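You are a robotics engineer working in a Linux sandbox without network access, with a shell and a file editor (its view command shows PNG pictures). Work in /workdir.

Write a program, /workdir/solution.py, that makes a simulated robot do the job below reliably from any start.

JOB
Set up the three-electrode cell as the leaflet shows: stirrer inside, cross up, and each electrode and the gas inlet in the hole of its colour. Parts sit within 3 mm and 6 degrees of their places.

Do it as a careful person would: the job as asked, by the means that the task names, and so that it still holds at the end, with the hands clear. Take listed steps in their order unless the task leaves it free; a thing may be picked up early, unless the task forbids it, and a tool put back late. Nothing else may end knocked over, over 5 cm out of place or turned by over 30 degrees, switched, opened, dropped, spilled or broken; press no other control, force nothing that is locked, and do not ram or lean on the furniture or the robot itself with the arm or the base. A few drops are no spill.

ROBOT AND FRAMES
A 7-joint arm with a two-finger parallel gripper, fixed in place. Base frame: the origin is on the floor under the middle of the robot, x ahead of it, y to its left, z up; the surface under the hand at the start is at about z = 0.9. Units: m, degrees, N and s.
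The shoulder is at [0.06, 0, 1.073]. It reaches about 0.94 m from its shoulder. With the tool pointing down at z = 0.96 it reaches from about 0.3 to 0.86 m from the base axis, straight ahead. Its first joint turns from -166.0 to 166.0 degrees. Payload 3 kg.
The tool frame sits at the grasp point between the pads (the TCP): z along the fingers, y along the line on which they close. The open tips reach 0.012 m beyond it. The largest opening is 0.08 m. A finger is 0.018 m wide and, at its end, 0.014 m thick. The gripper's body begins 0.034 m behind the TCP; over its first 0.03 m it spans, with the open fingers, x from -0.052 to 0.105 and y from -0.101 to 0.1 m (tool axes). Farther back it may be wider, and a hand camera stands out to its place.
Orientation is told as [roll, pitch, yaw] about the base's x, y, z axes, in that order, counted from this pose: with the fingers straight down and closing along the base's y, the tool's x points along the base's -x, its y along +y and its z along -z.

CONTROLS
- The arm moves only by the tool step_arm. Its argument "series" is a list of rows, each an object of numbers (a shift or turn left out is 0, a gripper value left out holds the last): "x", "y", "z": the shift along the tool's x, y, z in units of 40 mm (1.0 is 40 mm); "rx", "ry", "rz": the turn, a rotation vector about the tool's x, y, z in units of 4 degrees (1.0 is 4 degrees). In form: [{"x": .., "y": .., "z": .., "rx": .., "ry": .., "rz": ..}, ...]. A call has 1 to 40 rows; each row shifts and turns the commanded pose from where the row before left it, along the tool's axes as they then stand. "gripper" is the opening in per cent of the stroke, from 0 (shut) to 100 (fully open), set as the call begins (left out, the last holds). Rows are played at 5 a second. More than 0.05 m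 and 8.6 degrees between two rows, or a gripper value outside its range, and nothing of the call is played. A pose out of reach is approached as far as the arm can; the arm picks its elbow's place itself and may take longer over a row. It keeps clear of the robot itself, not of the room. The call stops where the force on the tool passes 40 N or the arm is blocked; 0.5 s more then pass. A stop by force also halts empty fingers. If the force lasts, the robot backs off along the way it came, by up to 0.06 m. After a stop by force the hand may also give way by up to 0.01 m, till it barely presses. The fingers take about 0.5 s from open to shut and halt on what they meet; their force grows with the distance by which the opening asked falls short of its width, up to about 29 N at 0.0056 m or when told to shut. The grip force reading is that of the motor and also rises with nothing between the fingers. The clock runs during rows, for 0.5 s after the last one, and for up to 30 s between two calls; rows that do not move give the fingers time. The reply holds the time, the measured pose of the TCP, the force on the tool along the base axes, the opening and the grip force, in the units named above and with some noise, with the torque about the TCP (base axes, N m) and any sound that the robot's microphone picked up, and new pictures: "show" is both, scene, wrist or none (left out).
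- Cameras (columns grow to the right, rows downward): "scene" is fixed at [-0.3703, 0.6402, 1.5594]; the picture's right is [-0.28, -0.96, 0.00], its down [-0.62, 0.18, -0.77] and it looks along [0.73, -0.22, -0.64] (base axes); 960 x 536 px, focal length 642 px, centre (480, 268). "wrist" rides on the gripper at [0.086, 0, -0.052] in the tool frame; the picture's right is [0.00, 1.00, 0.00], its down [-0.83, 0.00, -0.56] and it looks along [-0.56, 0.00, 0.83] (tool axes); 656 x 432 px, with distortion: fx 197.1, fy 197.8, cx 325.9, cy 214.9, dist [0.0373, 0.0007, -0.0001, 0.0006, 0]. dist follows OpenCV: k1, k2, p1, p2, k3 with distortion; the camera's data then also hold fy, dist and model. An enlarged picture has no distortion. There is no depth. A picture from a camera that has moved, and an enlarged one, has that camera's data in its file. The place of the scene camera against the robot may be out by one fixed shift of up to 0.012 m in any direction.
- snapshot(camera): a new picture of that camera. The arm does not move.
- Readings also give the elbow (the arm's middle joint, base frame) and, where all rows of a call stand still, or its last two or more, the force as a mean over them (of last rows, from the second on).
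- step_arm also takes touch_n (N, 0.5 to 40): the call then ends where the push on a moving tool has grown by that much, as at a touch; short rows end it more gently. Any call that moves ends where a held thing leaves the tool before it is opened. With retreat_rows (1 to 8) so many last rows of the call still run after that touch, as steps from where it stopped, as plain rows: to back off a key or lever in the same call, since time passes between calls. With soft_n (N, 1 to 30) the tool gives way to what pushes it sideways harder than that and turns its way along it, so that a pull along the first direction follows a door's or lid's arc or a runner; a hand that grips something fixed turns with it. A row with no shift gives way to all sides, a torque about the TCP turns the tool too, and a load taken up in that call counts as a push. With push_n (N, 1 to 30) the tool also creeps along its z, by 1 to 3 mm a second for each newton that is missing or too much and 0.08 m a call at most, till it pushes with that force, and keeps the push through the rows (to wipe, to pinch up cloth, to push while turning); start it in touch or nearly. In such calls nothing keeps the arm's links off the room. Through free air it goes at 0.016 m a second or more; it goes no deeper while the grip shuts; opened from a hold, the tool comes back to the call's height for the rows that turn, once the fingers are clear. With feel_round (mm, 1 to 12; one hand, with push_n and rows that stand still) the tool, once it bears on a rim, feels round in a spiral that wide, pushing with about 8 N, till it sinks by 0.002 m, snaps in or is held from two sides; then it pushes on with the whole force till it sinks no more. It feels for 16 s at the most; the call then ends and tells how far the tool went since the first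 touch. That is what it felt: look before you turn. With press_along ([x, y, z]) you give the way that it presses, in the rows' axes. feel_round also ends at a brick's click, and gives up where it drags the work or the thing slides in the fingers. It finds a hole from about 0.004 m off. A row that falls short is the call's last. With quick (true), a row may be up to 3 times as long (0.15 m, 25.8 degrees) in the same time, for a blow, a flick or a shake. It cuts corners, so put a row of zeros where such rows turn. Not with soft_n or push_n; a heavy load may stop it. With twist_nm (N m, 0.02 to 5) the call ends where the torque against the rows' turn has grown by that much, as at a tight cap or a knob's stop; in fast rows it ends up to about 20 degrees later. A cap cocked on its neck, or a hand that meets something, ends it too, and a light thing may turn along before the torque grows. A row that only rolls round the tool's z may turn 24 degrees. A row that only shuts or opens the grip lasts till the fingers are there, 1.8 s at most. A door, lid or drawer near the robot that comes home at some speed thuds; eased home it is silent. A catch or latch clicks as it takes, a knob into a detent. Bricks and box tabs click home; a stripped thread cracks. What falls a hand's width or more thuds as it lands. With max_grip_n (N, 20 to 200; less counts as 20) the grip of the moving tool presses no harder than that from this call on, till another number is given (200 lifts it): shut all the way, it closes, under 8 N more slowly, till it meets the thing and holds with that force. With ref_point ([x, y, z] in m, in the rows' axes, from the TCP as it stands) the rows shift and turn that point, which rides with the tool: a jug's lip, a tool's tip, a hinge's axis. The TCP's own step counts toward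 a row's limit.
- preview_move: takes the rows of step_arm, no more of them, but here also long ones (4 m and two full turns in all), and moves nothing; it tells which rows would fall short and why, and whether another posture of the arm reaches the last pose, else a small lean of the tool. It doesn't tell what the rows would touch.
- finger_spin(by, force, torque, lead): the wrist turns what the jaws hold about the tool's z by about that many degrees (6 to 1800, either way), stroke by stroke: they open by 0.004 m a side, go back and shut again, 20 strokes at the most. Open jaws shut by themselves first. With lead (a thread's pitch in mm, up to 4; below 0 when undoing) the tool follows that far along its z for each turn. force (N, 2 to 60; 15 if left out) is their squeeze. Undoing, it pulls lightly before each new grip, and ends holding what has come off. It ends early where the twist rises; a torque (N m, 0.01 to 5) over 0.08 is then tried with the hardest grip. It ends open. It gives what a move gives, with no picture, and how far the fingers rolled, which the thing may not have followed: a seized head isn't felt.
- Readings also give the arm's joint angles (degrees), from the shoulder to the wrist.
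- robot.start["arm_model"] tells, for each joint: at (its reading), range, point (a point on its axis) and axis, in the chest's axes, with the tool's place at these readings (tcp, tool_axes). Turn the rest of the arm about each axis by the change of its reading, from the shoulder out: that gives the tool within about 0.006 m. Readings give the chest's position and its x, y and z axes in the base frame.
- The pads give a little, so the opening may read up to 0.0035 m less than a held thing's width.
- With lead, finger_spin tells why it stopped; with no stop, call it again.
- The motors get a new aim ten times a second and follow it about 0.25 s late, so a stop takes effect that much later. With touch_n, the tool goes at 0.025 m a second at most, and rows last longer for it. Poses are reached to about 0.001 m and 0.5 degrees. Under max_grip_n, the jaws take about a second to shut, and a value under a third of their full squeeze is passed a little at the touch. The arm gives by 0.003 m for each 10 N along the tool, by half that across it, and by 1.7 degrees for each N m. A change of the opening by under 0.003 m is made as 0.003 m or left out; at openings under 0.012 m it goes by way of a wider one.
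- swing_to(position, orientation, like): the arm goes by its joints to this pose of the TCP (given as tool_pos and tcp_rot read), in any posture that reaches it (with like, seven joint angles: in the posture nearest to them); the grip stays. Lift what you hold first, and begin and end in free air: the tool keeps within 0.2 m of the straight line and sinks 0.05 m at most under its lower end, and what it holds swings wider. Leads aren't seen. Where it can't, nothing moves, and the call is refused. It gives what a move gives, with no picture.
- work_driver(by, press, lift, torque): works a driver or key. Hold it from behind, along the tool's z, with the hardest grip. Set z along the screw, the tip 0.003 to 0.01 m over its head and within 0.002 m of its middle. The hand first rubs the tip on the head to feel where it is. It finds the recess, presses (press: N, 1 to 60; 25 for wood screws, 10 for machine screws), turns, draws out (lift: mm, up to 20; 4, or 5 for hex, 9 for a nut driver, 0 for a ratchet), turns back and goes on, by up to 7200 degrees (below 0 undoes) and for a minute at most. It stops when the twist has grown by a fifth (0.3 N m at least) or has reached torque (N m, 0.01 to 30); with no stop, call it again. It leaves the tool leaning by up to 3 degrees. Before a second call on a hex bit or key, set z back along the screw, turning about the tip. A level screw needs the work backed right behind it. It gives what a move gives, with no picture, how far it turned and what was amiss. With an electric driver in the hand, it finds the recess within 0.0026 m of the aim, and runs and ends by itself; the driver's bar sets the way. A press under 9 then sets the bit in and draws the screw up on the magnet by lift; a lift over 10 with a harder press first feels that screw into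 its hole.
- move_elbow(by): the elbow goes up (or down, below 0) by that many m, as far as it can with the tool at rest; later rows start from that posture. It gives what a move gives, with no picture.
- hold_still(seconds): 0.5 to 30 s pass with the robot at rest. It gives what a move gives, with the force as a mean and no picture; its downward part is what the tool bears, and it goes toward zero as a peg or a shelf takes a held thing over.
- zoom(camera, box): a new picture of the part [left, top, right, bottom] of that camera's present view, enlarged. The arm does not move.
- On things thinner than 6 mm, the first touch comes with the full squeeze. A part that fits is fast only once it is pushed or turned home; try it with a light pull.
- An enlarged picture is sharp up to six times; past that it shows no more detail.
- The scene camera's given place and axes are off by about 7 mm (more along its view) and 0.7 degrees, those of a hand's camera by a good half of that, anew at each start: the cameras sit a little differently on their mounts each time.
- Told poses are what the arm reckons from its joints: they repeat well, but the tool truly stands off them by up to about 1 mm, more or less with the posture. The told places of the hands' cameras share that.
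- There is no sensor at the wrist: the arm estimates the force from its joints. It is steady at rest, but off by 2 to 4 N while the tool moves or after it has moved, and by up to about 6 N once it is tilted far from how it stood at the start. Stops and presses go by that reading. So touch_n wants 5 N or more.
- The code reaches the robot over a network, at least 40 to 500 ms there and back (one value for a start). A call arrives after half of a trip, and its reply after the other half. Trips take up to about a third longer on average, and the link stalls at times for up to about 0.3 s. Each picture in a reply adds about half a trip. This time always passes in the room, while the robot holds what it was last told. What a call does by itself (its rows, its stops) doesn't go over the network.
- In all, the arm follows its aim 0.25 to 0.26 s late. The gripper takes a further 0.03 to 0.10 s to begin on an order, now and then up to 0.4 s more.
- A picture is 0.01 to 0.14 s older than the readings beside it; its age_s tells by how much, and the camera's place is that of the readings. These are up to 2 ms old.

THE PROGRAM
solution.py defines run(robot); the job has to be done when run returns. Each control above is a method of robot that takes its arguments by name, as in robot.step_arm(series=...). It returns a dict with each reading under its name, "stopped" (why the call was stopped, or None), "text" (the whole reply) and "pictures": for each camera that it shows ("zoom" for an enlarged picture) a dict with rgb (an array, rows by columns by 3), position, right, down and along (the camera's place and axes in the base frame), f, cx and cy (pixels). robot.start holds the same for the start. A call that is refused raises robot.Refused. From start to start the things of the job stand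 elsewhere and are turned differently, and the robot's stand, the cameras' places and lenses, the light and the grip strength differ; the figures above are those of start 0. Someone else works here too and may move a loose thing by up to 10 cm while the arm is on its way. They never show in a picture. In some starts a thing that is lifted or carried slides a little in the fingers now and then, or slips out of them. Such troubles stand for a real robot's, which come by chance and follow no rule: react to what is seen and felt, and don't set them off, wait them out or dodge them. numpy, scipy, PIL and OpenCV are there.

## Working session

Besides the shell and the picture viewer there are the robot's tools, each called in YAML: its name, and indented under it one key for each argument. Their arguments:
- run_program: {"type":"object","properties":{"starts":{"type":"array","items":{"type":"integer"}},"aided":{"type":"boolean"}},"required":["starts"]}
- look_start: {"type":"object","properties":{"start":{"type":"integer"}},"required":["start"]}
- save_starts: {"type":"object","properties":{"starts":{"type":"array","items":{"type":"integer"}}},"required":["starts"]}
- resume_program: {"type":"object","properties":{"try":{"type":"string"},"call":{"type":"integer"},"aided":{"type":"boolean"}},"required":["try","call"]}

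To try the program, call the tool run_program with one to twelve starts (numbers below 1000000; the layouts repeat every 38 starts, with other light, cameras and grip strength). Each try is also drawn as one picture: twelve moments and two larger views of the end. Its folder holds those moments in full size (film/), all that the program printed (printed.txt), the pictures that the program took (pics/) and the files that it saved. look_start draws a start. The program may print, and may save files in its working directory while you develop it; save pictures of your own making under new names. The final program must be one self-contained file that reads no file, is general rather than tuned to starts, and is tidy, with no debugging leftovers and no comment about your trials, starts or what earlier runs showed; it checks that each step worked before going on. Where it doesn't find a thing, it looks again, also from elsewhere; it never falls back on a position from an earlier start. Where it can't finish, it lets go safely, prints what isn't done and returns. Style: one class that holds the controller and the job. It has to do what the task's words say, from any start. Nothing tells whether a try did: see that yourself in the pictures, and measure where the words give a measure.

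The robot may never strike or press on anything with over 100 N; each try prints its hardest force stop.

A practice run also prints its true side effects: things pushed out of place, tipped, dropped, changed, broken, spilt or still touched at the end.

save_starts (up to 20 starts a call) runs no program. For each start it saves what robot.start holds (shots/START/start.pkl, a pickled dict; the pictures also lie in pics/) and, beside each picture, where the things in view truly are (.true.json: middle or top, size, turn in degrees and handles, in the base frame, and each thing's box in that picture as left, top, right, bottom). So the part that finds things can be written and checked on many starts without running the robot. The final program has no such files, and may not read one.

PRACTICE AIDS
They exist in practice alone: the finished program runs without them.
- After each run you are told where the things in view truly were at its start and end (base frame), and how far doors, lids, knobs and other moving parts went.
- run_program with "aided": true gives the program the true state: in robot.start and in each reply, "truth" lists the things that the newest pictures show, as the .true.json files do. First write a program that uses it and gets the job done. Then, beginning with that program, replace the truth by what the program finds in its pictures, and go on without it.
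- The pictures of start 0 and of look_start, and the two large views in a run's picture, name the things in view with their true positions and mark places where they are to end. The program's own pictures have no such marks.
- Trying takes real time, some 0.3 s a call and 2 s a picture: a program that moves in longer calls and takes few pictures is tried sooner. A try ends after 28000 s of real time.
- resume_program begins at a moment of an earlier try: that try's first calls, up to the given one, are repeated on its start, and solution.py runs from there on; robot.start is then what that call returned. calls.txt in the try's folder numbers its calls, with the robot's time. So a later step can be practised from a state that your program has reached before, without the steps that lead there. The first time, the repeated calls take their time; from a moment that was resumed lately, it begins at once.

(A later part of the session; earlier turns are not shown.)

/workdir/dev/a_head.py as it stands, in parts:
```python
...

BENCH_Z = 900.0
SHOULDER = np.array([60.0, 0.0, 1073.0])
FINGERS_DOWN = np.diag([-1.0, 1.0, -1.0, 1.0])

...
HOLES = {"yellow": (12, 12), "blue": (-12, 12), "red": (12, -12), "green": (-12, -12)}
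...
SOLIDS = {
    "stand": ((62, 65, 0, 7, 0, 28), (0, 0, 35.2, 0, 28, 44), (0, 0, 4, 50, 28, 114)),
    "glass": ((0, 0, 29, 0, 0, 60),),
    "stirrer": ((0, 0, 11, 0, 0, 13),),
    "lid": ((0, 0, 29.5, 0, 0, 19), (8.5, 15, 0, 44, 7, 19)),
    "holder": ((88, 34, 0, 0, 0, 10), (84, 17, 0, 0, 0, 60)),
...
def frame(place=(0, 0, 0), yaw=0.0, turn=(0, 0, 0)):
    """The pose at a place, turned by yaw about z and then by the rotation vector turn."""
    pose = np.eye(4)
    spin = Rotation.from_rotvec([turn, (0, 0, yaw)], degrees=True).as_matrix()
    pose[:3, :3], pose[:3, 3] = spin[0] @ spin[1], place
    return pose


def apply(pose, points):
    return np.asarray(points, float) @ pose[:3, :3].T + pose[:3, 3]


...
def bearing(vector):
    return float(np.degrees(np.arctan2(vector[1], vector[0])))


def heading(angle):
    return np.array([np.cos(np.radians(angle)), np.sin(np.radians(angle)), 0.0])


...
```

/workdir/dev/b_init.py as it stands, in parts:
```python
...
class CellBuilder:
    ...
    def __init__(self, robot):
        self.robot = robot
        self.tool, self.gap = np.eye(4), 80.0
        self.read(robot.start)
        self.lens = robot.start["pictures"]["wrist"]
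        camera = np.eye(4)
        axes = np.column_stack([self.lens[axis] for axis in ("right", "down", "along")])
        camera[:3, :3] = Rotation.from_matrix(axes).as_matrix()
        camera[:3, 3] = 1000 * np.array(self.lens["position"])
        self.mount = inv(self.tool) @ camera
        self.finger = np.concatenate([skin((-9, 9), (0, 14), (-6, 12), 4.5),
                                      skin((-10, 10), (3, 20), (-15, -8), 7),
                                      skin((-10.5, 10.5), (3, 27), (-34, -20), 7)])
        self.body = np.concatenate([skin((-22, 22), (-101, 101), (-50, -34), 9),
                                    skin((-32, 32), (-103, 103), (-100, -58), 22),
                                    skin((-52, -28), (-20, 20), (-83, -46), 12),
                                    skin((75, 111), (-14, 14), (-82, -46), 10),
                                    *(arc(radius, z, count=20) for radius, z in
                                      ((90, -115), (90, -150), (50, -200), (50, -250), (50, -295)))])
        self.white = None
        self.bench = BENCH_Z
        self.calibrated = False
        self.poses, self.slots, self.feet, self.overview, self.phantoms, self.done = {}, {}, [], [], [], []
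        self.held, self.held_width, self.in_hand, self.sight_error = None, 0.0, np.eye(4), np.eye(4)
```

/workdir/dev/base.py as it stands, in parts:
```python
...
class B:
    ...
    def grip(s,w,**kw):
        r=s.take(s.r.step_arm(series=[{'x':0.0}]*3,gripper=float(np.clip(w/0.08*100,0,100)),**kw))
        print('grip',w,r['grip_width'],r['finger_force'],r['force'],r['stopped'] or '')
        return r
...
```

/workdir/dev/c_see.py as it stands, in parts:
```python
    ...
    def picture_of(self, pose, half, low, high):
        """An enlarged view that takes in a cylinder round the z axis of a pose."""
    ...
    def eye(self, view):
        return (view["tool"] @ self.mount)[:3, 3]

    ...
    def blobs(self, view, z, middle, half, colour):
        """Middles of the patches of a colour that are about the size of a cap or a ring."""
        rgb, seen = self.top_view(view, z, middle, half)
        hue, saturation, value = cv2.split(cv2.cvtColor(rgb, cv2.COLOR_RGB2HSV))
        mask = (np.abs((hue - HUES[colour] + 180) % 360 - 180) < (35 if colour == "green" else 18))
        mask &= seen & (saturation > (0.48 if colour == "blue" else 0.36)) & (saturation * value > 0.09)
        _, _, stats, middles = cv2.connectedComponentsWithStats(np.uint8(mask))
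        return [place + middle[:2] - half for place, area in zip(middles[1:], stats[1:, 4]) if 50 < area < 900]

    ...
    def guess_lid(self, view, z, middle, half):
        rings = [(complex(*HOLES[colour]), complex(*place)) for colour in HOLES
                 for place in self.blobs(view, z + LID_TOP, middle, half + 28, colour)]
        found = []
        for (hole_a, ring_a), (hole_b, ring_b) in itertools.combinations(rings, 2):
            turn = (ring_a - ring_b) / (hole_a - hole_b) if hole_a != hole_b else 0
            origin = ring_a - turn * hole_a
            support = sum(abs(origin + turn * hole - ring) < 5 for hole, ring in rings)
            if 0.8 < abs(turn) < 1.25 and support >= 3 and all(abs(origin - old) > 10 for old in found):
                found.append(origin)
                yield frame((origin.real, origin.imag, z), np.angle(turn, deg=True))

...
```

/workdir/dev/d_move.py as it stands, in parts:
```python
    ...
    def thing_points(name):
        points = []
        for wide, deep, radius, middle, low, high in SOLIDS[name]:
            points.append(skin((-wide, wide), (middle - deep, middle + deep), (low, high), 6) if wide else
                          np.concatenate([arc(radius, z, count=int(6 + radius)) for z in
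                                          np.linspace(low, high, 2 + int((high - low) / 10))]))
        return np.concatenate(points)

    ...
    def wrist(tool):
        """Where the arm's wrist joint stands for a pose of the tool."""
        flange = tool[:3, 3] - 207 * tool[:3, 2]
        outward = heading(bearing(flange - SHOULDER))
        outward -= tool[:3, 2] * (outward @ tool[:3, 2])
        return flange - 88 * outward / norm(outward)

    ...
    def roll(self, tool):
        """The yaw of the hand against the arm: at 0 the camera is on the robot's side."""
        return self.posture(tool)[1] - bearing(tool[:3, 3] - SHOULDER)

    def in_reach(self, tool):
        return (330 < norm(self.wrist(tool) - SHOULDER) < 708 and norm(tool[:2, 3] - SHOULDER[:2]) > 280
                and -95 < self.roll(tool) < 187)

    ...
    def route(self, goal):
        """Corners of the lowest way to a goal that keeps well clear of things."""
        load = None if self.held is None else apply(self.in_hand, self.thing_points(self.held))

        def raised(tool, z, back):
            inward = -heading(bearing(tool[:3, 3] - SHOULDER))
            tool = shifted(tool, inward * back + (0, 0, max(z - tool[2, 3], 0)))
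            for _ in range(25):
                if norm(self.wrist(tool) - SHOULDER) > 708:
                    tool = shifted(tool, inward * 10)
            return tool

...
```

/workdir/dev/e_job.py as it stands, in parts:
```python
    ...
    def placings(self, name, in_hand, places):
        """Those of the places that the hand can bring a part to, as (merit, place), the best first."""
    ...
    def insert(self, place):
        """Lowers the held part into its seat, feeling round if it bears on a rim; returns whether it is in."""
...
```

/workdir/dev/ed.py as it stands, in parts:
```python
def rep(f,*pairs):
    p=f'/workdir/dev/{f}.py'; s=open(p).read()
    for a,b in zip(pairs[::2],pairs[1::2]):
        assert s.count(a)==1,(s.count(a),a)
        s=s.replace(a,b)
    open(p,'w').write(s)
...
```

```bash
cd /workdir; cat dev/e_job.py; cat dev/z_debug.py
```

```text
    # ------------------------------------------------------------------ looking

    def aimed(self, eye, yaw, pitch):
        """The tool's pose that puts the camera at eye."""
        tool = frame(eye, yaw) @ frame(turn=(0, pitch, 0)) @ FINGERS_DOWN
        return tool @ frame(-self.mount[:3, 3])

    def go_to_see(self, point, distance, slant=30.0, rolls=(0, 45, -45, 90, -85, 135, 180)):
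        """Takes the camera to where it sees a point from about this distance and slant."""
        azimuth = bearing(point - SHOULDER)
        for further, flatter in ((0, 0), (40, 0), (40, 12), (100, 12), (130, 25), (200, 25)):
            for roll in rolls:
                yaw, angle = azimuth + roll, np.radians(slant + flatter)
                ray = heading(yaw) * np.sin(angle) - (0, 0, np.cos(angle))
                eye = point - ray * (distance + further)
                tool = self.aimed(eye, yaw, min(0.0, 36 - slant - flatter))
                if (self.in_reach(tool) and self.room(tool, self.gap) > 15
                        and self.distances(line(eye, point - 45 * ray, 30), ("glass",)).min() > 5):
                    return self.travel(tool)
        raise RuntimeError("no place to look from")

    def overlook(self, azimuth, radius, pitch):
        """Takes the camera high over the bench."""
        eye = (SHOULDER + radius * heading(azimuth)) * (1, 1, 0) + (0, 0, self.bench + 430)
        self.travel(self.aimed(eye, azimuth, pitch))

    def find_stand(self):
        """Finds the leaflet and the stand, starting where the scene camera looks."""
        scene = self.robot.start["pictures"]["scene"]
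        eye, ray = 1000 * np.array(scene["position"]), np.array(scene["along"])
        azimuth = bearing(eye + ray * (self.bench - eye[2]) / ray[2] - SHOULDER)
        self.poses.pop("stand", None)
        for aside in (0, 25, -25, 55, -55, 10):
            self.overlook(azimuth + aside, 400, -10)
            view, middle = self.picture(), SHOULDER + 650 * heading(azimuth + aside)
            leaflet = self.spot_leaflet(view, middle)
            if leaflet is not None:
                self.poses["leaflet"] = leaflet
            stand = self.spot("stand", [view], self.bench, middle, 400)
            if stand is not None and "leaflet" in self.poses:
                self.poses["stand"] = stand
                return
        raise RuntimeError("the stand and the leaflet were not found")

    def calibrate(self):
        """Works out how the camera really sits on the hand, from views of the stand all round."""
        stand, views = self.poses["stand"], []
        azimuth = bearing(stand[:3, 3] - SHOULDER)
        for roll, pitch, aside, height in ((-60, 15, 0, 210), (0, 0, 90, 200), (0, 0, -90, 200),
                                           (0, -20, 0, 170), (90, 0, 0, 170), (180, 12, 0, 180)):
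            tool = frame(stand[:3, 3] + (0, 0, 30), azimuth + roll) @ frame(turn=(0, pitch, 0))
            tool = tool @ frame((0, aside, height - 30)) @ FINGERS_DOWN
            if self.in_reach(tool) and self.room(tool, self.gap) > 15:
                self.travel(tool)
                views.append(self.picture_of(stand, 85, 0, 40))
        stand, share, mount = self.fit("stand", stand, views, (8, 8, 0.5, 0, 0, 3), 12,
                                       mount_spread=(4, 4, 5, 0.4, 0.4, 0.4))
        if len(views) < 4 or share < 0.35:
            raise RuntimeError("the views of the stand do not agree")
        self.poses["stand"], self.mount, self.bench, self.calibrated = stand, mount, stand[2, 3], True

    def survey(self, needed):
        """Brings all poses up to date; looks from more places till the stand and a part are found."""
        azimuth = bearing(self.poses["stand"][:3, 3] - SHOULDER)
        missing = [name for name in ("stand", *STEPS) if name not in self.done and name != self.held]
        self.overview = []
        for aside, radius, pitch in ((0, 480, 3), (24, 500, 3), (-24, 500, 3), (8, 400, 15)):
            self.overlook(azimuth + aside, radius, pitch)
            views = [self.picture(corner, np.add(corner, 0.4))
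                     for corner in itertools.product((0.14, 0.46), (0, 0.28))]
            middle = SHOULDER + 640 * heading(azimuth + aside)
            self.overview += views
            for name in list(missing):
                pose = self.follow(name, views, 12) if name in self.poses else None
                if pose is None:
                    pose = self.spot(name, views, self.bench + HOLDER_TOP * (name in HOLES), middle, 440)
                if pose is not None:
                    self.update(name, pose)
                    missing.remove(name)
            self.place_holder()
            self.feet += [pose[:2, 3] for pose in self.poses.values()]
            if "stand" not in missing and needed not in missing:
                return
        raise RuntimeError(f"the {TITLES[missing[0]]} was not found")

    def update(self, name, pose):
        """Takes a new pose for a thing; what sits on the stand goes along with it."""
        if name == "stand":
            for part in self.done:
                self.poses[part] = pose @ inv(self.poses[name]) @ self.poses[part]
        self.poses[name] = pose

    def place_holder(self):
        """The holder stands under the row of electrodes that are still in it."""
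        slots = {"blue": -60, "green": -20, "yellow": 20, "red": 60}
        known = [(slot, self.poses[name][:3, 3]) for name, slot in slots.items() if name in self.poses
                 and name not in self.done and abs(self.poses[name][2, 3] - self.bench - HOLDER_TOP) < 6]
        if len(known) > 1 or known and "holder" in self.poses:
            (first, start), (_, end) = known[0], known[-1]
            yaw = bearing(end - start if len(known) > 1 else self.poses["holder"][:3, 0])
            self.poses["holder"] = frame((*start[:2], self.bench), yaw) @ frame((-first, 0, 0))

    def close_view(self, name, pose, margin):
        wide, _, radius, _, _, high = SOLIDS[name][0]
        return self.picture_of(pose, 1.3 * wide + radius + margin, 0, high)

    def recheck(self, name, spread, margin=6.0):
        """Measures anew a thing that is in view from here."""
        view = self.close_view(name, self.poses[name], margin)
        pose, share, _ = self.fit(name, self.poses[name], [view], spread, 3)
        if share < 0.4:
            raise RuntimeError(f"the {TITLES[name]} is not where it was")
        self.update(name, pose)

    # ------------------------------------------------------------------ choosing grips

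    def place_of(self, name):
        """Where a part belongs."""
        if name in HOLES:
            return self.poses["lid"] @ frame((*HOLES[name], LID_TOP))
        height = {"glass": 0, "stirrer": GLASS_FLOOR, "lid": LID_SEAT - RING_FLOOR}[name]
        return self.poses["stand"] @ frame((0, 0, RING_FLOOR + height))

    def placings(self, name, in_hand, places):
        """Those of the places that the hand can bring a part to, as (merit, place), the best first."""
        options, known = [], self.poses.pop(name, None)
        near = ("lid", "holder") if name in HOLES else ("glass",) * (name == "stirrer")
        for place in places:
            tool = place @ inv(in_hand)
            if self.in_reach(tool) and self.in_reach(shifted(tool, (0, 0, GRIPS[name][4] + 22))):
                room = self.room(tool, GRIPS[name][3], near)
                if room > 1.0:
                    options.append((min(room, 15) - abs(self.roll(tool) - 20) / 400, place))
        if known is not None:
            self.poses[name] = known
        return sorted(options, key=lambda option: -option[0])

    def seatings(self, name, in_hand):
        if name == "stirrer" and lean_of(in_hand) < 172:
            return []
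        place = shifted(self.place_of(name), (0, 0, STIRRER_FALL * (name == "stirrer")))
        yaws = range(0, 360, {"stirrer": 90, "lid": 360}.get(name, 5))
        return self.placings(name, in_hand, [place @ frame(yaw=yaw) for yaw in yaws])

    def grips(self, name, pose, slant):
        """The grips at a slant to the part's axis that there is room for, as (merit, grip, opening).

        A grip is the tool's pose in the part's frame.
        """
        tips, _, opening, _, entry = GRIPS[name]
        yaws, lying = range(0, 360, 10), lean_of(pose) > 45
        if name == "stirrer":
            tips, opening, yaws = (1.5, 40, yaws) if slant else (tips, opening, range(45, 360, 90))
        if name == "lid":
            yaws = [yaw for yaw in yaws if 45 < yaw % 180 < 135]
        floor = max(apply(pose, self.thing_points(name))[:, 2].min(), self.bench) if lying else self.bench
        for pitch, yaw in itertools.product({slant, -slant}, (0, 180) if lying else yaws):
            pads = frame((0, 0, tips + 9 * abs(heading(slant)).sum()), yaw) @ frame(turn=(0, pitch, 0))
            tool = pose @ pads @ frame((0, 0, 3)) @ FINGERS_DOWN
            lowest = apply(tool, [(-9, 0, 12), (9, 0, 12)])[:, 2].min()
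            tool = shifted(tool, (0, 0, max(floor + 1.5 - lowest, 0)))
            way = [tool @ frame((0, 0, -back)) for back in (0, 25, HOVER)]
            lifted = shifted(tool, (0, 0, entry + 10 if name in HOLES and not lying else 15))
            if tool[2, 2] < -0.5 and all(self.in_reach(stop) for stop in (*way, lifted)):
                near = (name, "holder") if name in HOLES and not lying else (name,)
                room = min(self.room(stop, opening, near) for stop in way)
                if room > 2.5:
                    yield min(room, 20) - abs(self.roll(tool) - 10) / 60, inv(pose) @ tool, opening

    def choose_grip(self, name, pose):
        """The best grip and its opening, and whether the part can go to its place in it; or None."""
        fallback = None
        for slant in (0, 10, 20, 30, 38, 45) if lean_of(pose) < 45 else (30, 35, 40, 45, 60, 75, 90, 110):
            options, seatings = [], {}
            for merit, grip, opening in self.grips(name, pose, slant):
                kind = round(grip[2, 0], 1), round(bearing(grip[:3, 1])) * (name == "lid")
                if kind not in seatings:
                    seatings[kind] = self.seatings(name, inv(grip))[:1] if slant <= 45 else []
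                options.append((bool(seatings[kind]), merit + sum(m for m, _ in seatings[kind]), grip, opening))
            if options:
                direct, _, grip, opening = max(options, key=lambda option: option[:2])
                if direct:
                    return grip, opening, True
                fallback = fallback or (grip, opening, False)
        return fallback

    def free_spots(self):
        """Bare spots of the bench among the things on it, with room and within easy reach; the best first."""
        hull = cv2.convexHull(np.float32(self.feet))
        spots = np.array([(*(SHOULDER + radius * heading(azimuth))[:2], self.bench)
                          for radius in range(440, 761, 40) for azimuth in range(-160, 160, 4)])
        inside = np.array([cv2.pointPolygonTest(hull, tuple(spot[:2]), True) for spot in spots])
        seen, dark = np.zeros((2, len(spots)), bool)
        cells = tuple(np.int32((spots[:, 1::-1] + 1000) / 4).T)
        for view in self.overview:
            rgb, shown = self.top_view(view, self.bench, (0, 0), 1000, 4.0)
            seen |= shown[cells]
            dark |= cv2.dilate(np.uint8(shown & (rgb.mean(2) < 0.68)), np.ones((21, 21), np.uint8))[cells] > 0
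        merit = (np.minimum(self.distances(spots + (0, 0, 20)), 130) + np.minimum(inside, 0) / 3
                 - norm(spots - self.tool[:3, 3], axis=1) / 15 + 100 * (seen & ~dark))
        return [spots[k] for k in np.argsort(-merit) if inside[k] > -120][:16]

    def resting_places(self):
        """Places to set the held part down, from which it is a grip nearer to its own; the best first."""
        name, spots = self.held, self.free_spots()
        if name in self.slots:
            turns = [self.slots[name] @ frame(yaw=yaw) for yaw in range(0, 360, 10)]
            yield from (place for _, place in self.placings(name, self.in_hand, turns)[:1])
        attitudes = [np.eye(4)] * (name not in HOLES)
        if lean_of(self.picked_from) > 45:
            attitudes.append(frame(turn=(0, -90, 0)) @ frame(yaw=0))
        for attitude, spot in itertools.product(attitudes, spots):
            attitude = shifted(attitude, (0, 0, -apply(attitude, self.thing_points(name))[:, 2].min()))
            turns = [frame(spot, yaw) @ attitude for yaw in range(0, 360, 30)]
            for _, place in self.placings(name, self.in_hand, turns)[:4]:
                choice = self.choose_grip(name, place)
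                if choice and (choice[2] or lean_of(place) > 45 and lean_of(choice[0]) > 134):
                    yield place

    # ------------------------------------------------------------------ the steps

    def hover_over(self, name, aside):
        """Goes to where the fingers point at a part, or aside of there; returns the choice of grip."""
        choice = self.choose_grip(name, self.poses[name])
        if choice is None:
            raise RuntimeError(f"there is no room to grip the {TITLES[name]}")
        hover = self.poses[name] @ choice[0] @ frame((0, 0, -HOVER))
        inward = -heading(bearing(hover[:3, 3] - SHOULDER))
        stops = [shifted(hover @ frame((0, side, -back)), inward * pull)
                 for pull in (0, 50) for back in (20, 60) for side in (75, -75)] * aside
        self.travel(max(filter(self.in_reach, stops), key=lambda tool: min(self.room(tool, 80), 25), default=hover))
        return choice

    def measure(self, name):
        """Measures a part from two places and ends above it; returns the choice of grip."""
        views, sightings = [], []
        for aside, margin in ((True, 25), (False, 8)):
            choice = self.hover_over(name, aside)
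            if aside:
                self.set_gap(80)
            views.append(self.close_view(name, self.poses[name], margin))
            sightings.append(self.follow(name, views[-1:], margin + 10))
            if sightings[-1] is None:
                self.phantoms = self.phantoms[-2:] + [(name, middle_of(name, self.poses.pop(name)))]
                raise RuntimeError(f"the {TITLES[name]} is not where it was")
            self.poses[name] = sightings[-1]
        points = [middle_of(name, sighting) for sighting in sightings]
        rays = [(point - self.eye(view)) / norm(point - self.eye(view)) for point, view in zip(points, views)]
        lengths = np.linalg.lstsq(np.c_[rays[0], -rays[1]], points[1] - points[0], rcond=None)[0]
        pose = shifted(sightings[1], rays[1] * np.clip(lengths[1], -10, 10))
        if name == "stirrer":
            pose = pose @ frame(yaw=90 * round(turn_of(inv(pose) @ sightings[0])[2] / 90))
        tilt = {"lid": 8, "glass": 0.5, "stirrer": 0.5}.get(name, 1.5)
        pose, share, _ = self.fit(name, pose, views, (3, 3, 3, tilt, tilt, 5 * (name in ("lid", "stirrer"))), 2)
        if share < 0.8 * LEAST_SHARE.get(name, LEAST_SHARE["cap"]):
            raise RuntimeError(f"two views of the {TITLES[name]} do not agree")
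        self.poses[name] = pose
        return choice

    def pick(self, name):
        """Grips a part and lifts it."""
        grip, opening, _ = self.measure(name)
        self.set_gap(opening)
        pose = self.poses[name]
        goal = pose @ grip
        self.glide([goal @ frame((0, 0, 15 - HOVER))], 10)
        self.feel(goal, np.outer((-30, -10, 0), goal[:3, 2]))
        if norm((goal - self.tool)[:3, 3]) > 2.5:
            raise RuntimeError(f"the fingers met something before they were round the {TITLES[name]}")
        self.set_gap(0)
        width = 21.4 if name == "stirrer" and lean_of(grip) < 175 else GRIPS[name][1]
        if abs(self.gap - width) > 2.0:
            raise RuntimeError(f"the fingers did not close on the {TITLES[name]} as they should")
        self.held, self.held_width, self.picked_from = name, self.gap, self.poses.pop(name)
        self.in_hand = inv(self.tool) @ pose
        self.in_hand[1, 3], self.sight_error = 0.0, np.eye(4)
        self.sight_error = self.see_in_hand() @ inv(self.in_hand)
        self.sight_error[1, 3] = 0.0
        if name in HOLES and lean_of(pose) < 45:
            self.slots.setdefault(name, frame(pose[:3, 3]))
            self.glide([shifted(self.tool, (0, 0, GRIPS[name][4] + 10))], 8)
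        else:
            self.withdraw(30)

    def see_in_hand(self):
        """The held part's pose in the tool's frame as the camera sees it."""
        name, seen = self.held, self.sight_error @ self.in_hand
        view = self.close_view(name, self.tool @ seen, 10)
        best, best_share = None, 0.25
        for sunk, turned in itertools.product((0, 6), (0, -12, 12)):
            guess = self.tool @ frame((0, 0, sunk), turn=(0, turned, 0)) @ seen
            pose, share, _ = self.fit("held stirrer" if name == "stirrer" else name, guess, [view],
                                      (2, 0.3, 2, 0.4, 3, 3 * (name == "lid")), 4, self.tool)
            if share > best_share:
                best, best_share = pose, share + 0.1
        if best is None:
            raise RuntimeError(f"the {TITLES[name]} is not to be seen in the fingers")
        return inv(self.tool) @ best

    def measure_in_hand(self):
        """Takes account of how the part has slid or turned since it was gripped."""
        seen = inv(self.sight_error) @ self.see_in_hand()
        moved = middle_of(self.held, seen) - middle_of(self.held, self.in_hand)
        if norm(moved[::2]) > 1.0 or norm(turn_of(seen @ inv(self.in_hand))) > 2.0:
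            self.in_hand = seen
        else:
            self.in_hand[1, 3] += moved[1]

    def lower(self, place, entry, beyond):
        """Lowers the held part to a place and a little beyond; returns whether it touched."""
        goal = place @ inv(self.in_hand)
        self.glide([shifted(goal, (0, 0, entry + 16))], 10)
        lead = apply(self.in_hand, (0, 0, -46 * (self.held in HOLES)))
        return self.feel(goal, np.outer((entry + 8, entry + 2, -beyond), (0, 0, 1)), lead, 4)

    def height_over(self, place):
        return (self.tool @ self.in_hand - place)[2, 3]

    def insert(self, place):
        """Lowers the held part into its seat, feeling round if it bears on a rim; returns whether it is in."""
        name = self.held
        self.lower(place, GRIPS[name][4], 0 if name == "stirrer" else 2.5)
        for _ in range(2 * (name != "stirrer")):
            if self.height_over(place) > 2.0:
                self.play([{"z": 0.0}] * 3, push_n=9.0, feel_round=2.5, press_along=(-self.tool[2, :3]).tolist())
                self.feel(shifted(self.tool, (0, 0, -self.height_over(place))), [(0, 0, -2.5)], pace=4)
        if self.height_over(place) > 2.0:
            self.glide([shifted(self.tool, (0, 0, GRIPS[name][4] + 22 - self.height_over(place)))], 8)
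            return False
        return True

    def let_go(self):
        name, self.held = self.held, None
        self.poses[name] = self.tool @ self.in_hand
        self.set_gap(self.gap + GRIPS[name][3] - GRIPS[name][1])
        self.glide([self.tool @ frame((0, 0, -60))], 12)

    def seat(self):
        """Takes the held part to its place and lets it go there."""
        name = self.held
        base = "lid" if name in HOLES else "stand"
        offset = inv(self.place_of(name)) @ self.seatings(name, self.in_hand)[0][1]
        height = {"glass": 95, "stirrer": 65, "lid": 48}.get(name, GRIPS[name][4] + 22)
        self.travel(shifted(self.place_of(name) @ offset, (0, 0, height)) @ inv(self.in_hand))
        for _ in range(3):
            if (self.tool @ self.mount)[2, 2] < -0.55:
                self.recheck(base, (1.5, 1.5, 0.3, 0.2, 0.2, 1) if base == "lid" else (1.5, 1.5, 0, 0, 0, 1))
            self.measure_in_hand()
            if self.insert(self.place_of(name) @ offset):
                self.let_go()
                self.poses[name] = self.place_of(name) @ frame(yaw=bearing(offset[:3, 0]))
                return
        raise RuntimeError(f"the {TITLES[name]} does not go in")

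    def put_down(self):
        """Sets the held part down where it can be gripped anew."""
        name = self.held
        for place in itertools.islice(self.resting_places(), 3):
            in_slot = name in HOLES and lean_of(place) < 45
            self.travel(shifted(place, (0, 0, 68 if in_slot else 30)) @ inv(self.in_hand))
            self.measure_in_hand()
            if self.insert(place) if in_slot else self.lower(place, 4, 7):
                return self.let_go()
        raise RuntimeError(f"there is no room to put the {TITLES[name]} down")

    def confirm(self, name):
        """Looks whether a part sits in its place."""
        place = self.poses[name]
        self.go_to_see(apply(place, (0, 0, SOLIDS[name][0][5])), 170, 6 if name in ("glass", "stirrer") else 30)
        view = self.close_view(name, place, 16)
        spread = (2, 2, 0, 0, 0, {"stirrer": 10, "lid": 2}.get(name, 0))
        pose, share, _ = self.fit("seated glass" if name == "glass" else name, place, [view], spread, 3)
        if share < 0.55 or norm((pose - place)[:3, 3]) > 3:
            raise RuntimeError(f"the {TITLES[name]} does not sit in its place")
        if name == "lid":
            self.poses[name] = pose

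    def install(self, name):
        """Brings a part to its place, or to where it can be gripped better."""
        self.survey(name)
        if not self.held:
            self.pick(name)
        if not self.seatings(name, self.in_hand):
            return self.put_down()
        self.seat()
        self.confirm(name)
        self.done.append(name)

    def back_off(self):
        """Takes the hand away from where a step went wrong."""
        if self.tool[2, 3] < self.bench + 200:
            if not self.held:
                self.set_gap(min(max(self.gap + 8, 24), 80))
            self.glide([self.tool @ frame((0, 0, -HOVER))], 12)

    def run(self):
        self.glide([shifted(self.tool, (0, 0, max(1255 - self.tool[2, 3], 0)))], 40)
        troubles = 0
        for _ in range(24):
            left = [name for name in STEPS if name not in self.done]
            if not left or troubles > 3:
                break
            try:
                if not self.calibrated:
                    self.find_stand()
                    self.calibrate()
                self.install(left[0])
            except RuntimeError as trouble:
                print(trouble)
                troubles += 1
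                self.back_off()
        self.overlook(bearing(self.poses["stand"][:3, 3] - SHOULDER), 480, 3)
        self.picture()
        print("left:", left)


def run(robot):
    CellBuilder(robot).run()


# ---- development only
import pickle, time, traceback, builtins
NAMES={'stand':'cell stand','glass':'glass cell','stirrer':'stirrer disc','lid':'cell lid','yellow':'gas inlet','blue':'reference electrode','red':'counter electrode','green':'working electrode','leaflet':'electrode cell leaflet','holder':'electrode holder'}
def true_pose(name,truth):
    t=truth[NAMES[name]]; c=np.array(t['centre'])*1000; z=t['foot_top_z'][0]*1000
    off={'stand':-7,'lid':-14.5,'leaflet':-96.5}.get(name,0)
    return frame((c[0],c[1],z+(46 if name in HOLES else 0)),t['yaw'])@frame((0,off,0))
def err(name,P,T,digits=1):
    if P is None: return 'None'
    name=name.split()[-1]
    if NAMES[name] not in T: return '?'
    Q=true_pose(name,T); per=90 if name=='stirrer' else 360
    e=(P[:3,3]-Q[:3,3]); a=(bearing(P[:3,0])-bearing(Q[:3,0])+per/2)%per-per/2
    return ' '.join(f'{x:.{digits}f}' for x in e)+(f' a{a:.1f}' if name in('stand','lid','stirrer','leaflet') else '')+(f' lean {lean_of(P):.1f}/{T[NAMES[name]]["tilt"]}' if name!='leaflet' else '')
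LOG=[]
def log(*a):
    LOG.append(' '.join(str(x) for x in a))
def print(*a):
    log('PRINT',*a); builtins.print(*a)
class Spy:
    def __init__(s,r): s.r=r; s.start=r.start; s.Refused=r.Refused; s.n=0; s.truth={t['name']:t for t in r.start.get('truth',[])}; s.t=0; s.cur=None; s.since={}; s.seen={}; s.last=r.start
    def __getattr__(s,k):
        f=getattr(s.r,k)
        def g(**kw):
            s.n+=1; r=f(**kw); s.last=r; s.t=r.get('t',s.t)
            for t in r.get('truth',[]):
                o=s.truth.get(t['name'])
                if o and t['name']!=NAMES.get(s.cur) and norm(np.subtract(o['centre'],t['centre']))>0.004 and s.seen.get(t['name'],99)>=s.since.get(t['name'],0): print('MOVED',t['name'],f't{s.seen.get(t["name"],0):.0f}-{s.t:.0f} cur',s.cur,(1000*np.subtract(t['centre'],o['centre'])).round(),t['yaw']-o['yaw'],t['tilt'])
                s.truth[t['name']]=t; s.seen[t['name']]=s.t
            if k=='step_arm':
                extra=[l for l in r['text'].split('\n') if l and not l.startswith(('t:','tool_pos','tcp_rot','force','ft_','grip_w','finger_f','joint','elbow','chest'))]
                log(f'  #{s.n} t{r["t"]:.0f} rows {len(kw["series"])}',{a:b for a,b in kw.items() if a!='series'} or '',np.round(np.array(r['tool_pos'])*1000,1),r['tcp_rot'],'F',r['force'],'w',r['grip_width'],r['finger_force'],' | '.join(extra)[:260])
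            return r
        return g
class Debug(CellBuilder):
    views=[]; depth=0; fits=[]
    def develop(s,shot):
        v=super().develop(shot); v['n']=s.robot.n
        s.views.append(dict(n=s.robot.n,shot={k:x for k,x in shot.items() if k!='rgb'},tool=s.tool.copy(),gap=s.gap,truth=dict(s.robot.truth),mount=s.mount.copy(),held=s.held,in_hand=s.in_hand,poses=dict(s.poses),white=s.white,bench=s.bench))
        return v
    def glide(s,corners,pace,**o):
        r=super().glide(corners,pace,**o); e=inv(s.tool)@corners[-1]; LOG[-1]+=f' err {e[:3,3].round(1)} {turn_of(e).round(1)}'; return r
    def fit(s,name,pose,views,*a,**k):
        r=super().fit(name,pose,views,*a,**k)
        if not s.depth:
            log('fit',name,[v['n'] for v in views],f'share {r[1]:.2f} moved',(r[0]-pose)[:3,3].round(1),'ERR',err(name,r[0],s.robot.truth))
            s.fits.append((name,[v['n'] for v in views],r[0],r[2],r[1]))
        return r
    def best_fit(s,name,cands):
        s.depth+=1; r=super().best_fit(name,cands); s.depth-=1; ns=sorted({v['n'] for v,_ in cands})
        log('spot',name,ns,len(cands),'ERR',err(name,r,s.robot.truth))
        if r is not None and len(ns)==1: s.fits.append((name,ns,r,s.mount,0))
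        return r
    def see_in_hand(s):
        s.depth+=1
        try: r=super().see_in_hand()
        finally: s.depth-=1
        b=s.sight_error@s.in_hand; nm='held stirrer' if s.held=='stirrer' else s.held
        s.fits.append((nm,[s.robot.n],s.tool@r,s.mount,0))
        log('see',s.held,s.robot.n,(middle_of(s.held,r)-middle_of(s.held,b)).round(1),turn_of(r@inv(b)).round(1),'prior ERR',err(s.held,s.tool@s.in_hand,s.robot.truth)); return r
    def hover_over(s,name,aside):
        r=super().hover_over(name,aside); t=s.poses[name]@r[0]
        if not aside: log('grip',name,'r',round(norm(t[:2,3]-SHOULDER[:2])),'roll',round(s.roll(t)),'slant',round(180-lean_of(r[0])),r[1:],'room',round(s.room(t,r[1],(name,'holder')),1))
        return r
    def put_down(s):
        print('relay',s.held); return super().put_down()
    def play(s,rows,**o):
        if 'feel_round' in o: print('feel',s.held)
        return super().play(rows,**o)
    def spot_leaflet(s,*a):
        r=super().spot_leaflet(*a); log('leaflet',err('leaflet',r,s.robot.truth)); return r
    def calibrate(s):
        m=s.mount.copy(); super().calibrate(); d=inv(m)@s.mount; log('mount',d[:3,3].round(1),turn_of(d).round(2),'bench',round(s.bench,2))
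    def measure_in_hand(s,*a,**k):
        b=s.in_hand.copy(); r=super().measure_in_hand(*a,**k); (print if norm((s.in_hand-b)[:3:2,3])>0 else lambda *a:0)('in hand',s.held,s.in_hand[:3,3].round(1),'change',(s.in_hand-b)[:3,3].round(1),turn_of(s.in_hand@inv(b)).round(1)); return r
    def install(s,name):
        log('=====',name); s.robot.since[NAMES.get(s.robot.cur)]=s.robot.t+.1; s.robot.cur=name; return super().install(name)
def run(robot):
    spy=Spy(robot); c=Debug(spy); t=time.process_time()
    try: c.run()
    except Exception: print(traceback.format_exc()[-700:])
    print('cpu',round(time.process_time()-t),'t',round(spy.t),'calls',spy.n)
    open('log.txt','w').write('\n'.join(LOG)+'\n'); pickle.dump((c.views,c.fits),open('views.pkl','wb'))
```

View /workdir/start0/pics/000_scene.png

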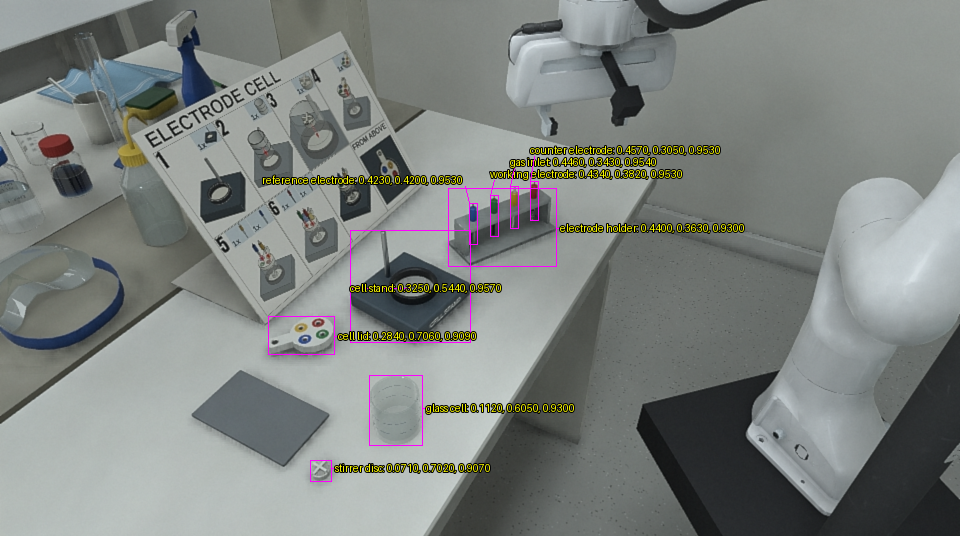

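```bash
cd /workdir; ls runs | tr '\n' ' '; cat dev/off.py dev/ov.py dev/lg.sh dev/seg.sh dev/ed.py; ls shots | tr '\n' ' '
```

```text
002_start0 003_start0 004_start0 005_start0 006_start0 007_start0 008_start0 009_start0 009_start1 010_start1 010_start12 010_start13 010_start15 010_start2 010_start3 010_start4 010_start5 010_start6 010_start7 010_start8 010_start9 011_start0 012_start0 012_start1 012_start3 012_start4 012_start5 012_start7 013_start0 013_start2 013_start3 013_start5 013_start6 013_start7 013_start8 013_start9 014_start3 015_start10 015_start12 015_start13 015_start15 015_start2 015_start3 015_start6 015_start9 016_start12 017_start12 import sys,types,time,os; sys.path.insert(0,'/workdir/dev')
import numpy as np, cv2, pickle, glob, json
os.system('cd /workdir/dev; cat a_head.py b_init.py d_move.py c_see.py e_job.py > core.py')
exec(compile(open('/workdir/dev/core.py').read(),'/workdir/dev/core.py','exec'))
_d=open('/workdir/dev/z_debug.py').read(); exec(_d[:_d.index('LOG=[]')])
from mont import mont
_rb=types.SimpleNamespace(start=pickle.load(open('/workdir/shots/0/start.pkl','rb')))
class Run:
    def __init__(s,run):
        s.dir=f'/workdir/runs/{run}'; s.meta,s.fits=pickle.load(open(s.dir+'/views.pkl','rb')); s.meta={m['n']:m for m in s.meta}
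        s.c=CellBuilder(_rb); last=list(s.meta.values())[-1]; s.c.mount=last['mount']; s.c.white=last['white']; s.c.bench=last['bench']; s.cache={}
        s.files=dict(zip(s.meta,sorted(glob.glob(s.dir+'/pics/*_zoom.png'),key=lambda f:int(f.split('/')[-1].split('_')[0]))[-len(s.meta):]))
        s.told=list(s.meta.values())[0]['mount']
    def view(s,n):
        m=s.meta[n]; c=s.c; c.tool=m['tool']; c.gap=m['gap']; c.poses=dict(m['poses']); c.held=m['held']; c.in_hand=m['in_hand']
        v=c.develop(dict(m['shot'],rgb=cv2.imread(s.files[n])[:,:,::-1])); v['n']=n; v['truth']=m['truth']; v['meta']=m
        return v
def overlay(c,v,name,pose,zoom=1,text=''):
    im=np.clip(v['rgb']*190,0,255).astype(np.uint8)[:,:,::-1].copy()
    im=cv2.resize(im,None,fx=zoom,fy=zoom,interpolation=cv2.INTER_CUBIC)
    if pose is not None:
        m,w=c.edges(v,name,pose,c.mount,1.6); uv=c.project(v,apply(pose,m[:,:3]))
        for u,a in zip(uv,m):
            ok=abs(a[7])<max(0.8,w/5) and a[8]
            cv2.circle(im,tuple((((u+.5)*zoom-.5)*16).astype(int).tolist()),20,(0,255,0) if ok else (255,0,255),-1,cv2.LINE_AA,4)
    cv2.putText(im,f"{v.get('n','')} {text}",(4,20),0,0.7,(0,0,255),2)
    return im
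# ov.py RUN cols n n n...   overlays of the last fit of each picture
exec(open('/workdir/dev/off.py').read())
r=Run(sys.argv[1]); ims=[]
for a in sys.argv[3:]:
    if '_' in a: r=Run(a); continue
    n=int(a); v=r.view(n); f=[f for f in r.fits if n in f[1]]
    ims.append(overlay(r.c,v,f[-1][0],f[-1][2],text=f'{f[-1][0]} {f[-1][4]:.2f}') if f else overlay(r.c,v,'',None))
cols=int(sys.argv[2]); w=min(656,1600//cols); mont(ims,'/tmp/m.png',cols,w,w*2//3)
#!/bin/bash
# key lines of a run's log
grep -v '^  #' /workdir/runs/$1/log.txt | grep -E "${2:-.}" | cut -c1-${3:-150}
#!/bin/bash
# seg.sh RUN from to : log lines between two call numbers, short
awk -v a=$2 -v b=$3 '/^  #/{n=substr($1,2)+0} n>=a && n<=b' /workdir/runs/$1/log.txt | grep -v "^fit stand\|^spot \(${4:-xx}\)" | sed 's/mean force.*//; s/; the commanded.*err/ err/; s/the force on the tool changed by as much as was asked/TOUCH/; s/  */ /g; s/'"'"'//g; s/rows //; s/\] \[[^]]*\]$/]/' | cut -c1-${5:-170}
def rep(f,*pairs):
    p=f'/workdir/dev/{f}.py'; s=open(p).read()
    for a,b in zip(pairs[::2],pairs[1::2]):
        assert s.count(a)==1,(s.count(a),a)
        s=s.replace(a,b)
    open(p,'w').write(s)
def swap(f,start,end,new):
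    p=f'/workdir/dev/{f}.py'; s=open(p).read(); a=s.index(start); b=s.index(end,a+1) if end else len(s)
    open(p,'w').write(s[:a]+new+s[b:])
0 1 10 11 12 13 14 15 16 17 18 19 2 3 4 5 6 7 8 9 
```

```bash
cd /workdir; for r in $(grep -l "slipped" runs/*/log.txt); do echo == $r; grep -B3 "slipped" $r | grep -v "^fit\|^spot" | sed 's/; the commanded.*err/ err/; s/  */ /g' | cut -c1-330; done
```

```text
== runs/012_start4/log.txt
 #31 t61 rows 4 {'gripper': 0.0} [297.5 701.9 949.2] [-0.1, -0.6, 80.1] F [-3.2, 0.8, 0.8] w 0.0575 32.8 mean force: [-3.19, 0.89, 0.75]
 #32 t63 rows 4 [297.3 701.7 979.3] [-0.1, -0.6, 80.1] F [-3.5, -1.5, -0.1] w 0.0575 33.1 err [-0.2 -0.2 0.1] [-0. 0. -0.]
 #33 t65 rows 33 [ 297.8 701.2 1090.4] [-0.1, -0.6, 80.0] F [-1.0, -0.3, 2.9] w 0.0 24.8 stopped in row 5: the held thing left the tool; the commanded pose is now the measured one
PRINT the glass slipped out of the fingers
== runs/013_start5/log.txt
 #101 t179 rows 4 {'gripper': 0.0} [452.1 702.8 921.9] [-0.1, -10.2, 13.8] F [-1.4, -0.7, 0.3] w 0.0585 26.9 mean force: [-1.28, -0.68, 0.35]
 #102 t181 rows 4 [452.3 702.4 951.7] [-0.1, -10.2, 13.8] F [-0.6, 0.3, -2.1] w 0.0585 26.9 err [ 0.1 0.4 -0.2] [ 0. -0. 0.]
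 #103 t182 rows 14 [ 452.7 694. 1012.3] [0.1, -10.2, 15.0] F [-1.0, -1.0, -0.6] w 0.0 20.0 stopped in row 4: the held thing left the tool; the commanded pose is now the measured one
PRINT the lid slipped out of the fingers
== runs/015_start12/log.txt
 #31 t62 rows 4 {'gripper': 0.0} [506.9 423.6 950.2] [0.0, 0.1, 49.9] F [0.4, -0.3, -1.0] w 0.0576 32.7 mean force: [0.35, -0.43, -0.95]
see glass 32 [ 0.3 0.1 -0.4] [ 0.2 0.6 -0. ] prior ERR -0.0 -0.3 0.3 lean 0.2/0
 #33 t64 rows 4 [506.6 423.7 980.6] [0.0, 0.1, 49.9] F [0.9, 0.1, -0.8] w 0.0479 0.1 
PRINT the glass slipped out of the fingers
== runs/015_start15/log.txt
see glass 48 [ 0.4 -0.3 -0.9] [ 0. 0.5 -0. ] prior ERR -0.5 0.3 -0.8 lean 0.2/0
 #49 t101 rows 4 [185.3 498.3 979.2] [0.2, -0.1, 90.0] F [-0.1, 0.8, 2.6] w 0.0576 43.3 err [-0.5 0.6 -0.3] [-0. 0. 0.]
 #50 t104 rows 9 [ 287.4 462.9 1035. ] [0.3, 0.3, 92.1] F [-1.6, -0.1, 2.6] w 0.0 33.3 stopped in row 5: the held thing left the tool; the commanded pose is now the measured one
PRINT the glass slipped out of the fingers
== runs/015_start6/log.txt
 #31 t60 rows 4 {'gripper': 0.0} [131.2 731.9 953.1] [-0.1, -20.2, 19.8] F [0.1, -0.9, 1.1] w 0.0578 24.3 mean force: [-0.12, -0.98, 1.56]
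see glass 32 [ 1.6 -0.1 -1.4] [ 0.1 1. -0. ] prior ERR 0.4 0.2 0.5 lean 0.2/0
 #33 t61 rows 4 [131.2 731.9 982.7] [0.0, -20.1, 19.8] F [-0.4, -1.8, -0.6] w 0.0038 0.1 stopped in row 4: the held thing left the tool; the commanded pose is now the measured one
PRINT the glass slipped out of the fingers
```

```bash
cd /workdir/dev; cp a_head.py b_init.py c_see.py d_move.py e_job.py z_debug.py old/; cat > /tmp/e.py <<'E'
import sys; sys.path.insert(0,'/workdir/dev')
from ed import *
rep('a_head','BENCH_Z = 900.0\n','BENCH_Z = 900.0\nWRIST_REACH = 714.0\n')
rep('d_move','(330 < norm(self.wrist(tool) - SHOULDER) < 708 and norm(tool[:2, 3] - SHOULDER[:2]) > 280\n                and -95 < self.roll(tool) < 187)',
 '(330 < norm(self.wrist(tool) - SHOULDER) < WRIST_REACH and norm(tool[:2, 3] - SHOULDER[:2]) > 280\n                and -86 < self.roll(tool) < 187)',
 'SHOULDER) > 708:','SHOULDER) > WRIST_REACH:',
 '''        load = None if self.held is None else apply(self.in_hand, self.thing_points(self.held))
''','''        load = None if self.held is None else apply(self.in_hand, self.thing_points(self.held))
''')
rep('b_init','self.held, self.held_width, self.in_hand, self.sight_error = None, 0.0, np.eye(4), np.eye(4)\n',
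 'self.held, self.held_width, self.in_hand, self.sight_error = None, 0.0, np.eye(4), np.eye(4)\n        self.picked_from = np.eye(4)\n')
rep('c_see','''        mask &= seen & (saturation > (0.48 if colour == "blue" else 0.36)) & (saturation * value > 0.09)
''','''        vivid = (saturation > (0.48 if colour == "blue" else 0.36)) & (saturation * value > 0.09)
        mask &= seen & (vivid | (saturation * value > 0.17))
''','support >= 3 and','support >= 2 and')
rep('e_job','''    def placings(self, name, in_hand, places):
        """Those of the places that the hand can bring a part to, as (merit, place), the best first."""
''','''    def placings(self, name, in_hand, places):
        """Those of the places that the hand can bring a part to, as (merit, place), the best first.

        A grip that is still to be made has to leave more room than one that has been made.
        """
''','if room > 1.0:','if room > (0.5 if in_hand is self.in_hand else 2.0):',
'''        if name == "lid":
            yaws = [yaw for yaw in yaws if 45 < yaw % 180 < 135]
''','''        if name == "lid":
            yaws = [yaw for yaw in range(0, 360, 5) if 44 < yaw % 180 < 136]
''',
'''        for pitch, yaw in itertools.product({slant, -slant}, (0, 180) if lying else yaws):
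            pads = frame((0, 0, tips + 9 * abs(heading(slant)).sum()), yaw) @ frame(turn=(0, pitch, 0))
            tool = pose @ pads @ frame((0, 0, 3)) @ FINGERS_DOWN
''','''        asides = (0, 3, -3) if name in HOLES else (0,)
        for pitch, yaw, aside in itertools.product({slant, -slant}, (0, 180) if lying else yaws, asides):
            pads = frame((0, 0, tips + 9 * abs(heading(slant)).sum()), yaw) @ frame(turn=(0, pitch, 0))
            tool = pose @ pads @ frame((aside, 0, 3)) @ FINGERS_DOWN
''','yield min(room, 20) - abs(self.roll(tool) - 10) / 60, inv(pose)','yield min(room, 20) - abs(self.roll(tool) - 10) / 60 - abs(aside) / 3, inv(pose)',
'kind = round(grip[2, 0], 1), round(bearing(grip[:3, 1])) * (name == "lid")','kind = round(grip[2, 0], 1), round(inv(grip)[0, 3]), round(bearing(grip[:3, 1])) * (name == "lid")',
'''        wide, _, radius, _, _, high = SOLIDS[name][0]
        return self.picture_of(pose, 1.3 * wide + radius + margin, 0, high)''','''        wide, _, radius, _, _, high = SOLIDS[name][0]
        return self.picture_of(pose, 1.3 * wide + radius + margin, -62 * (name == self.held and name in HOLES), high)''',
'GRIPS[name][4] + 10))], 8)','GRIPS[name][4] + 25))], 8)',
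'entry + 10 if name in HOLES','entry + 25 if name in HOLES')
E
python3 /tmp/e.py; ./mk.sh
```

```text
1066 core.py
```

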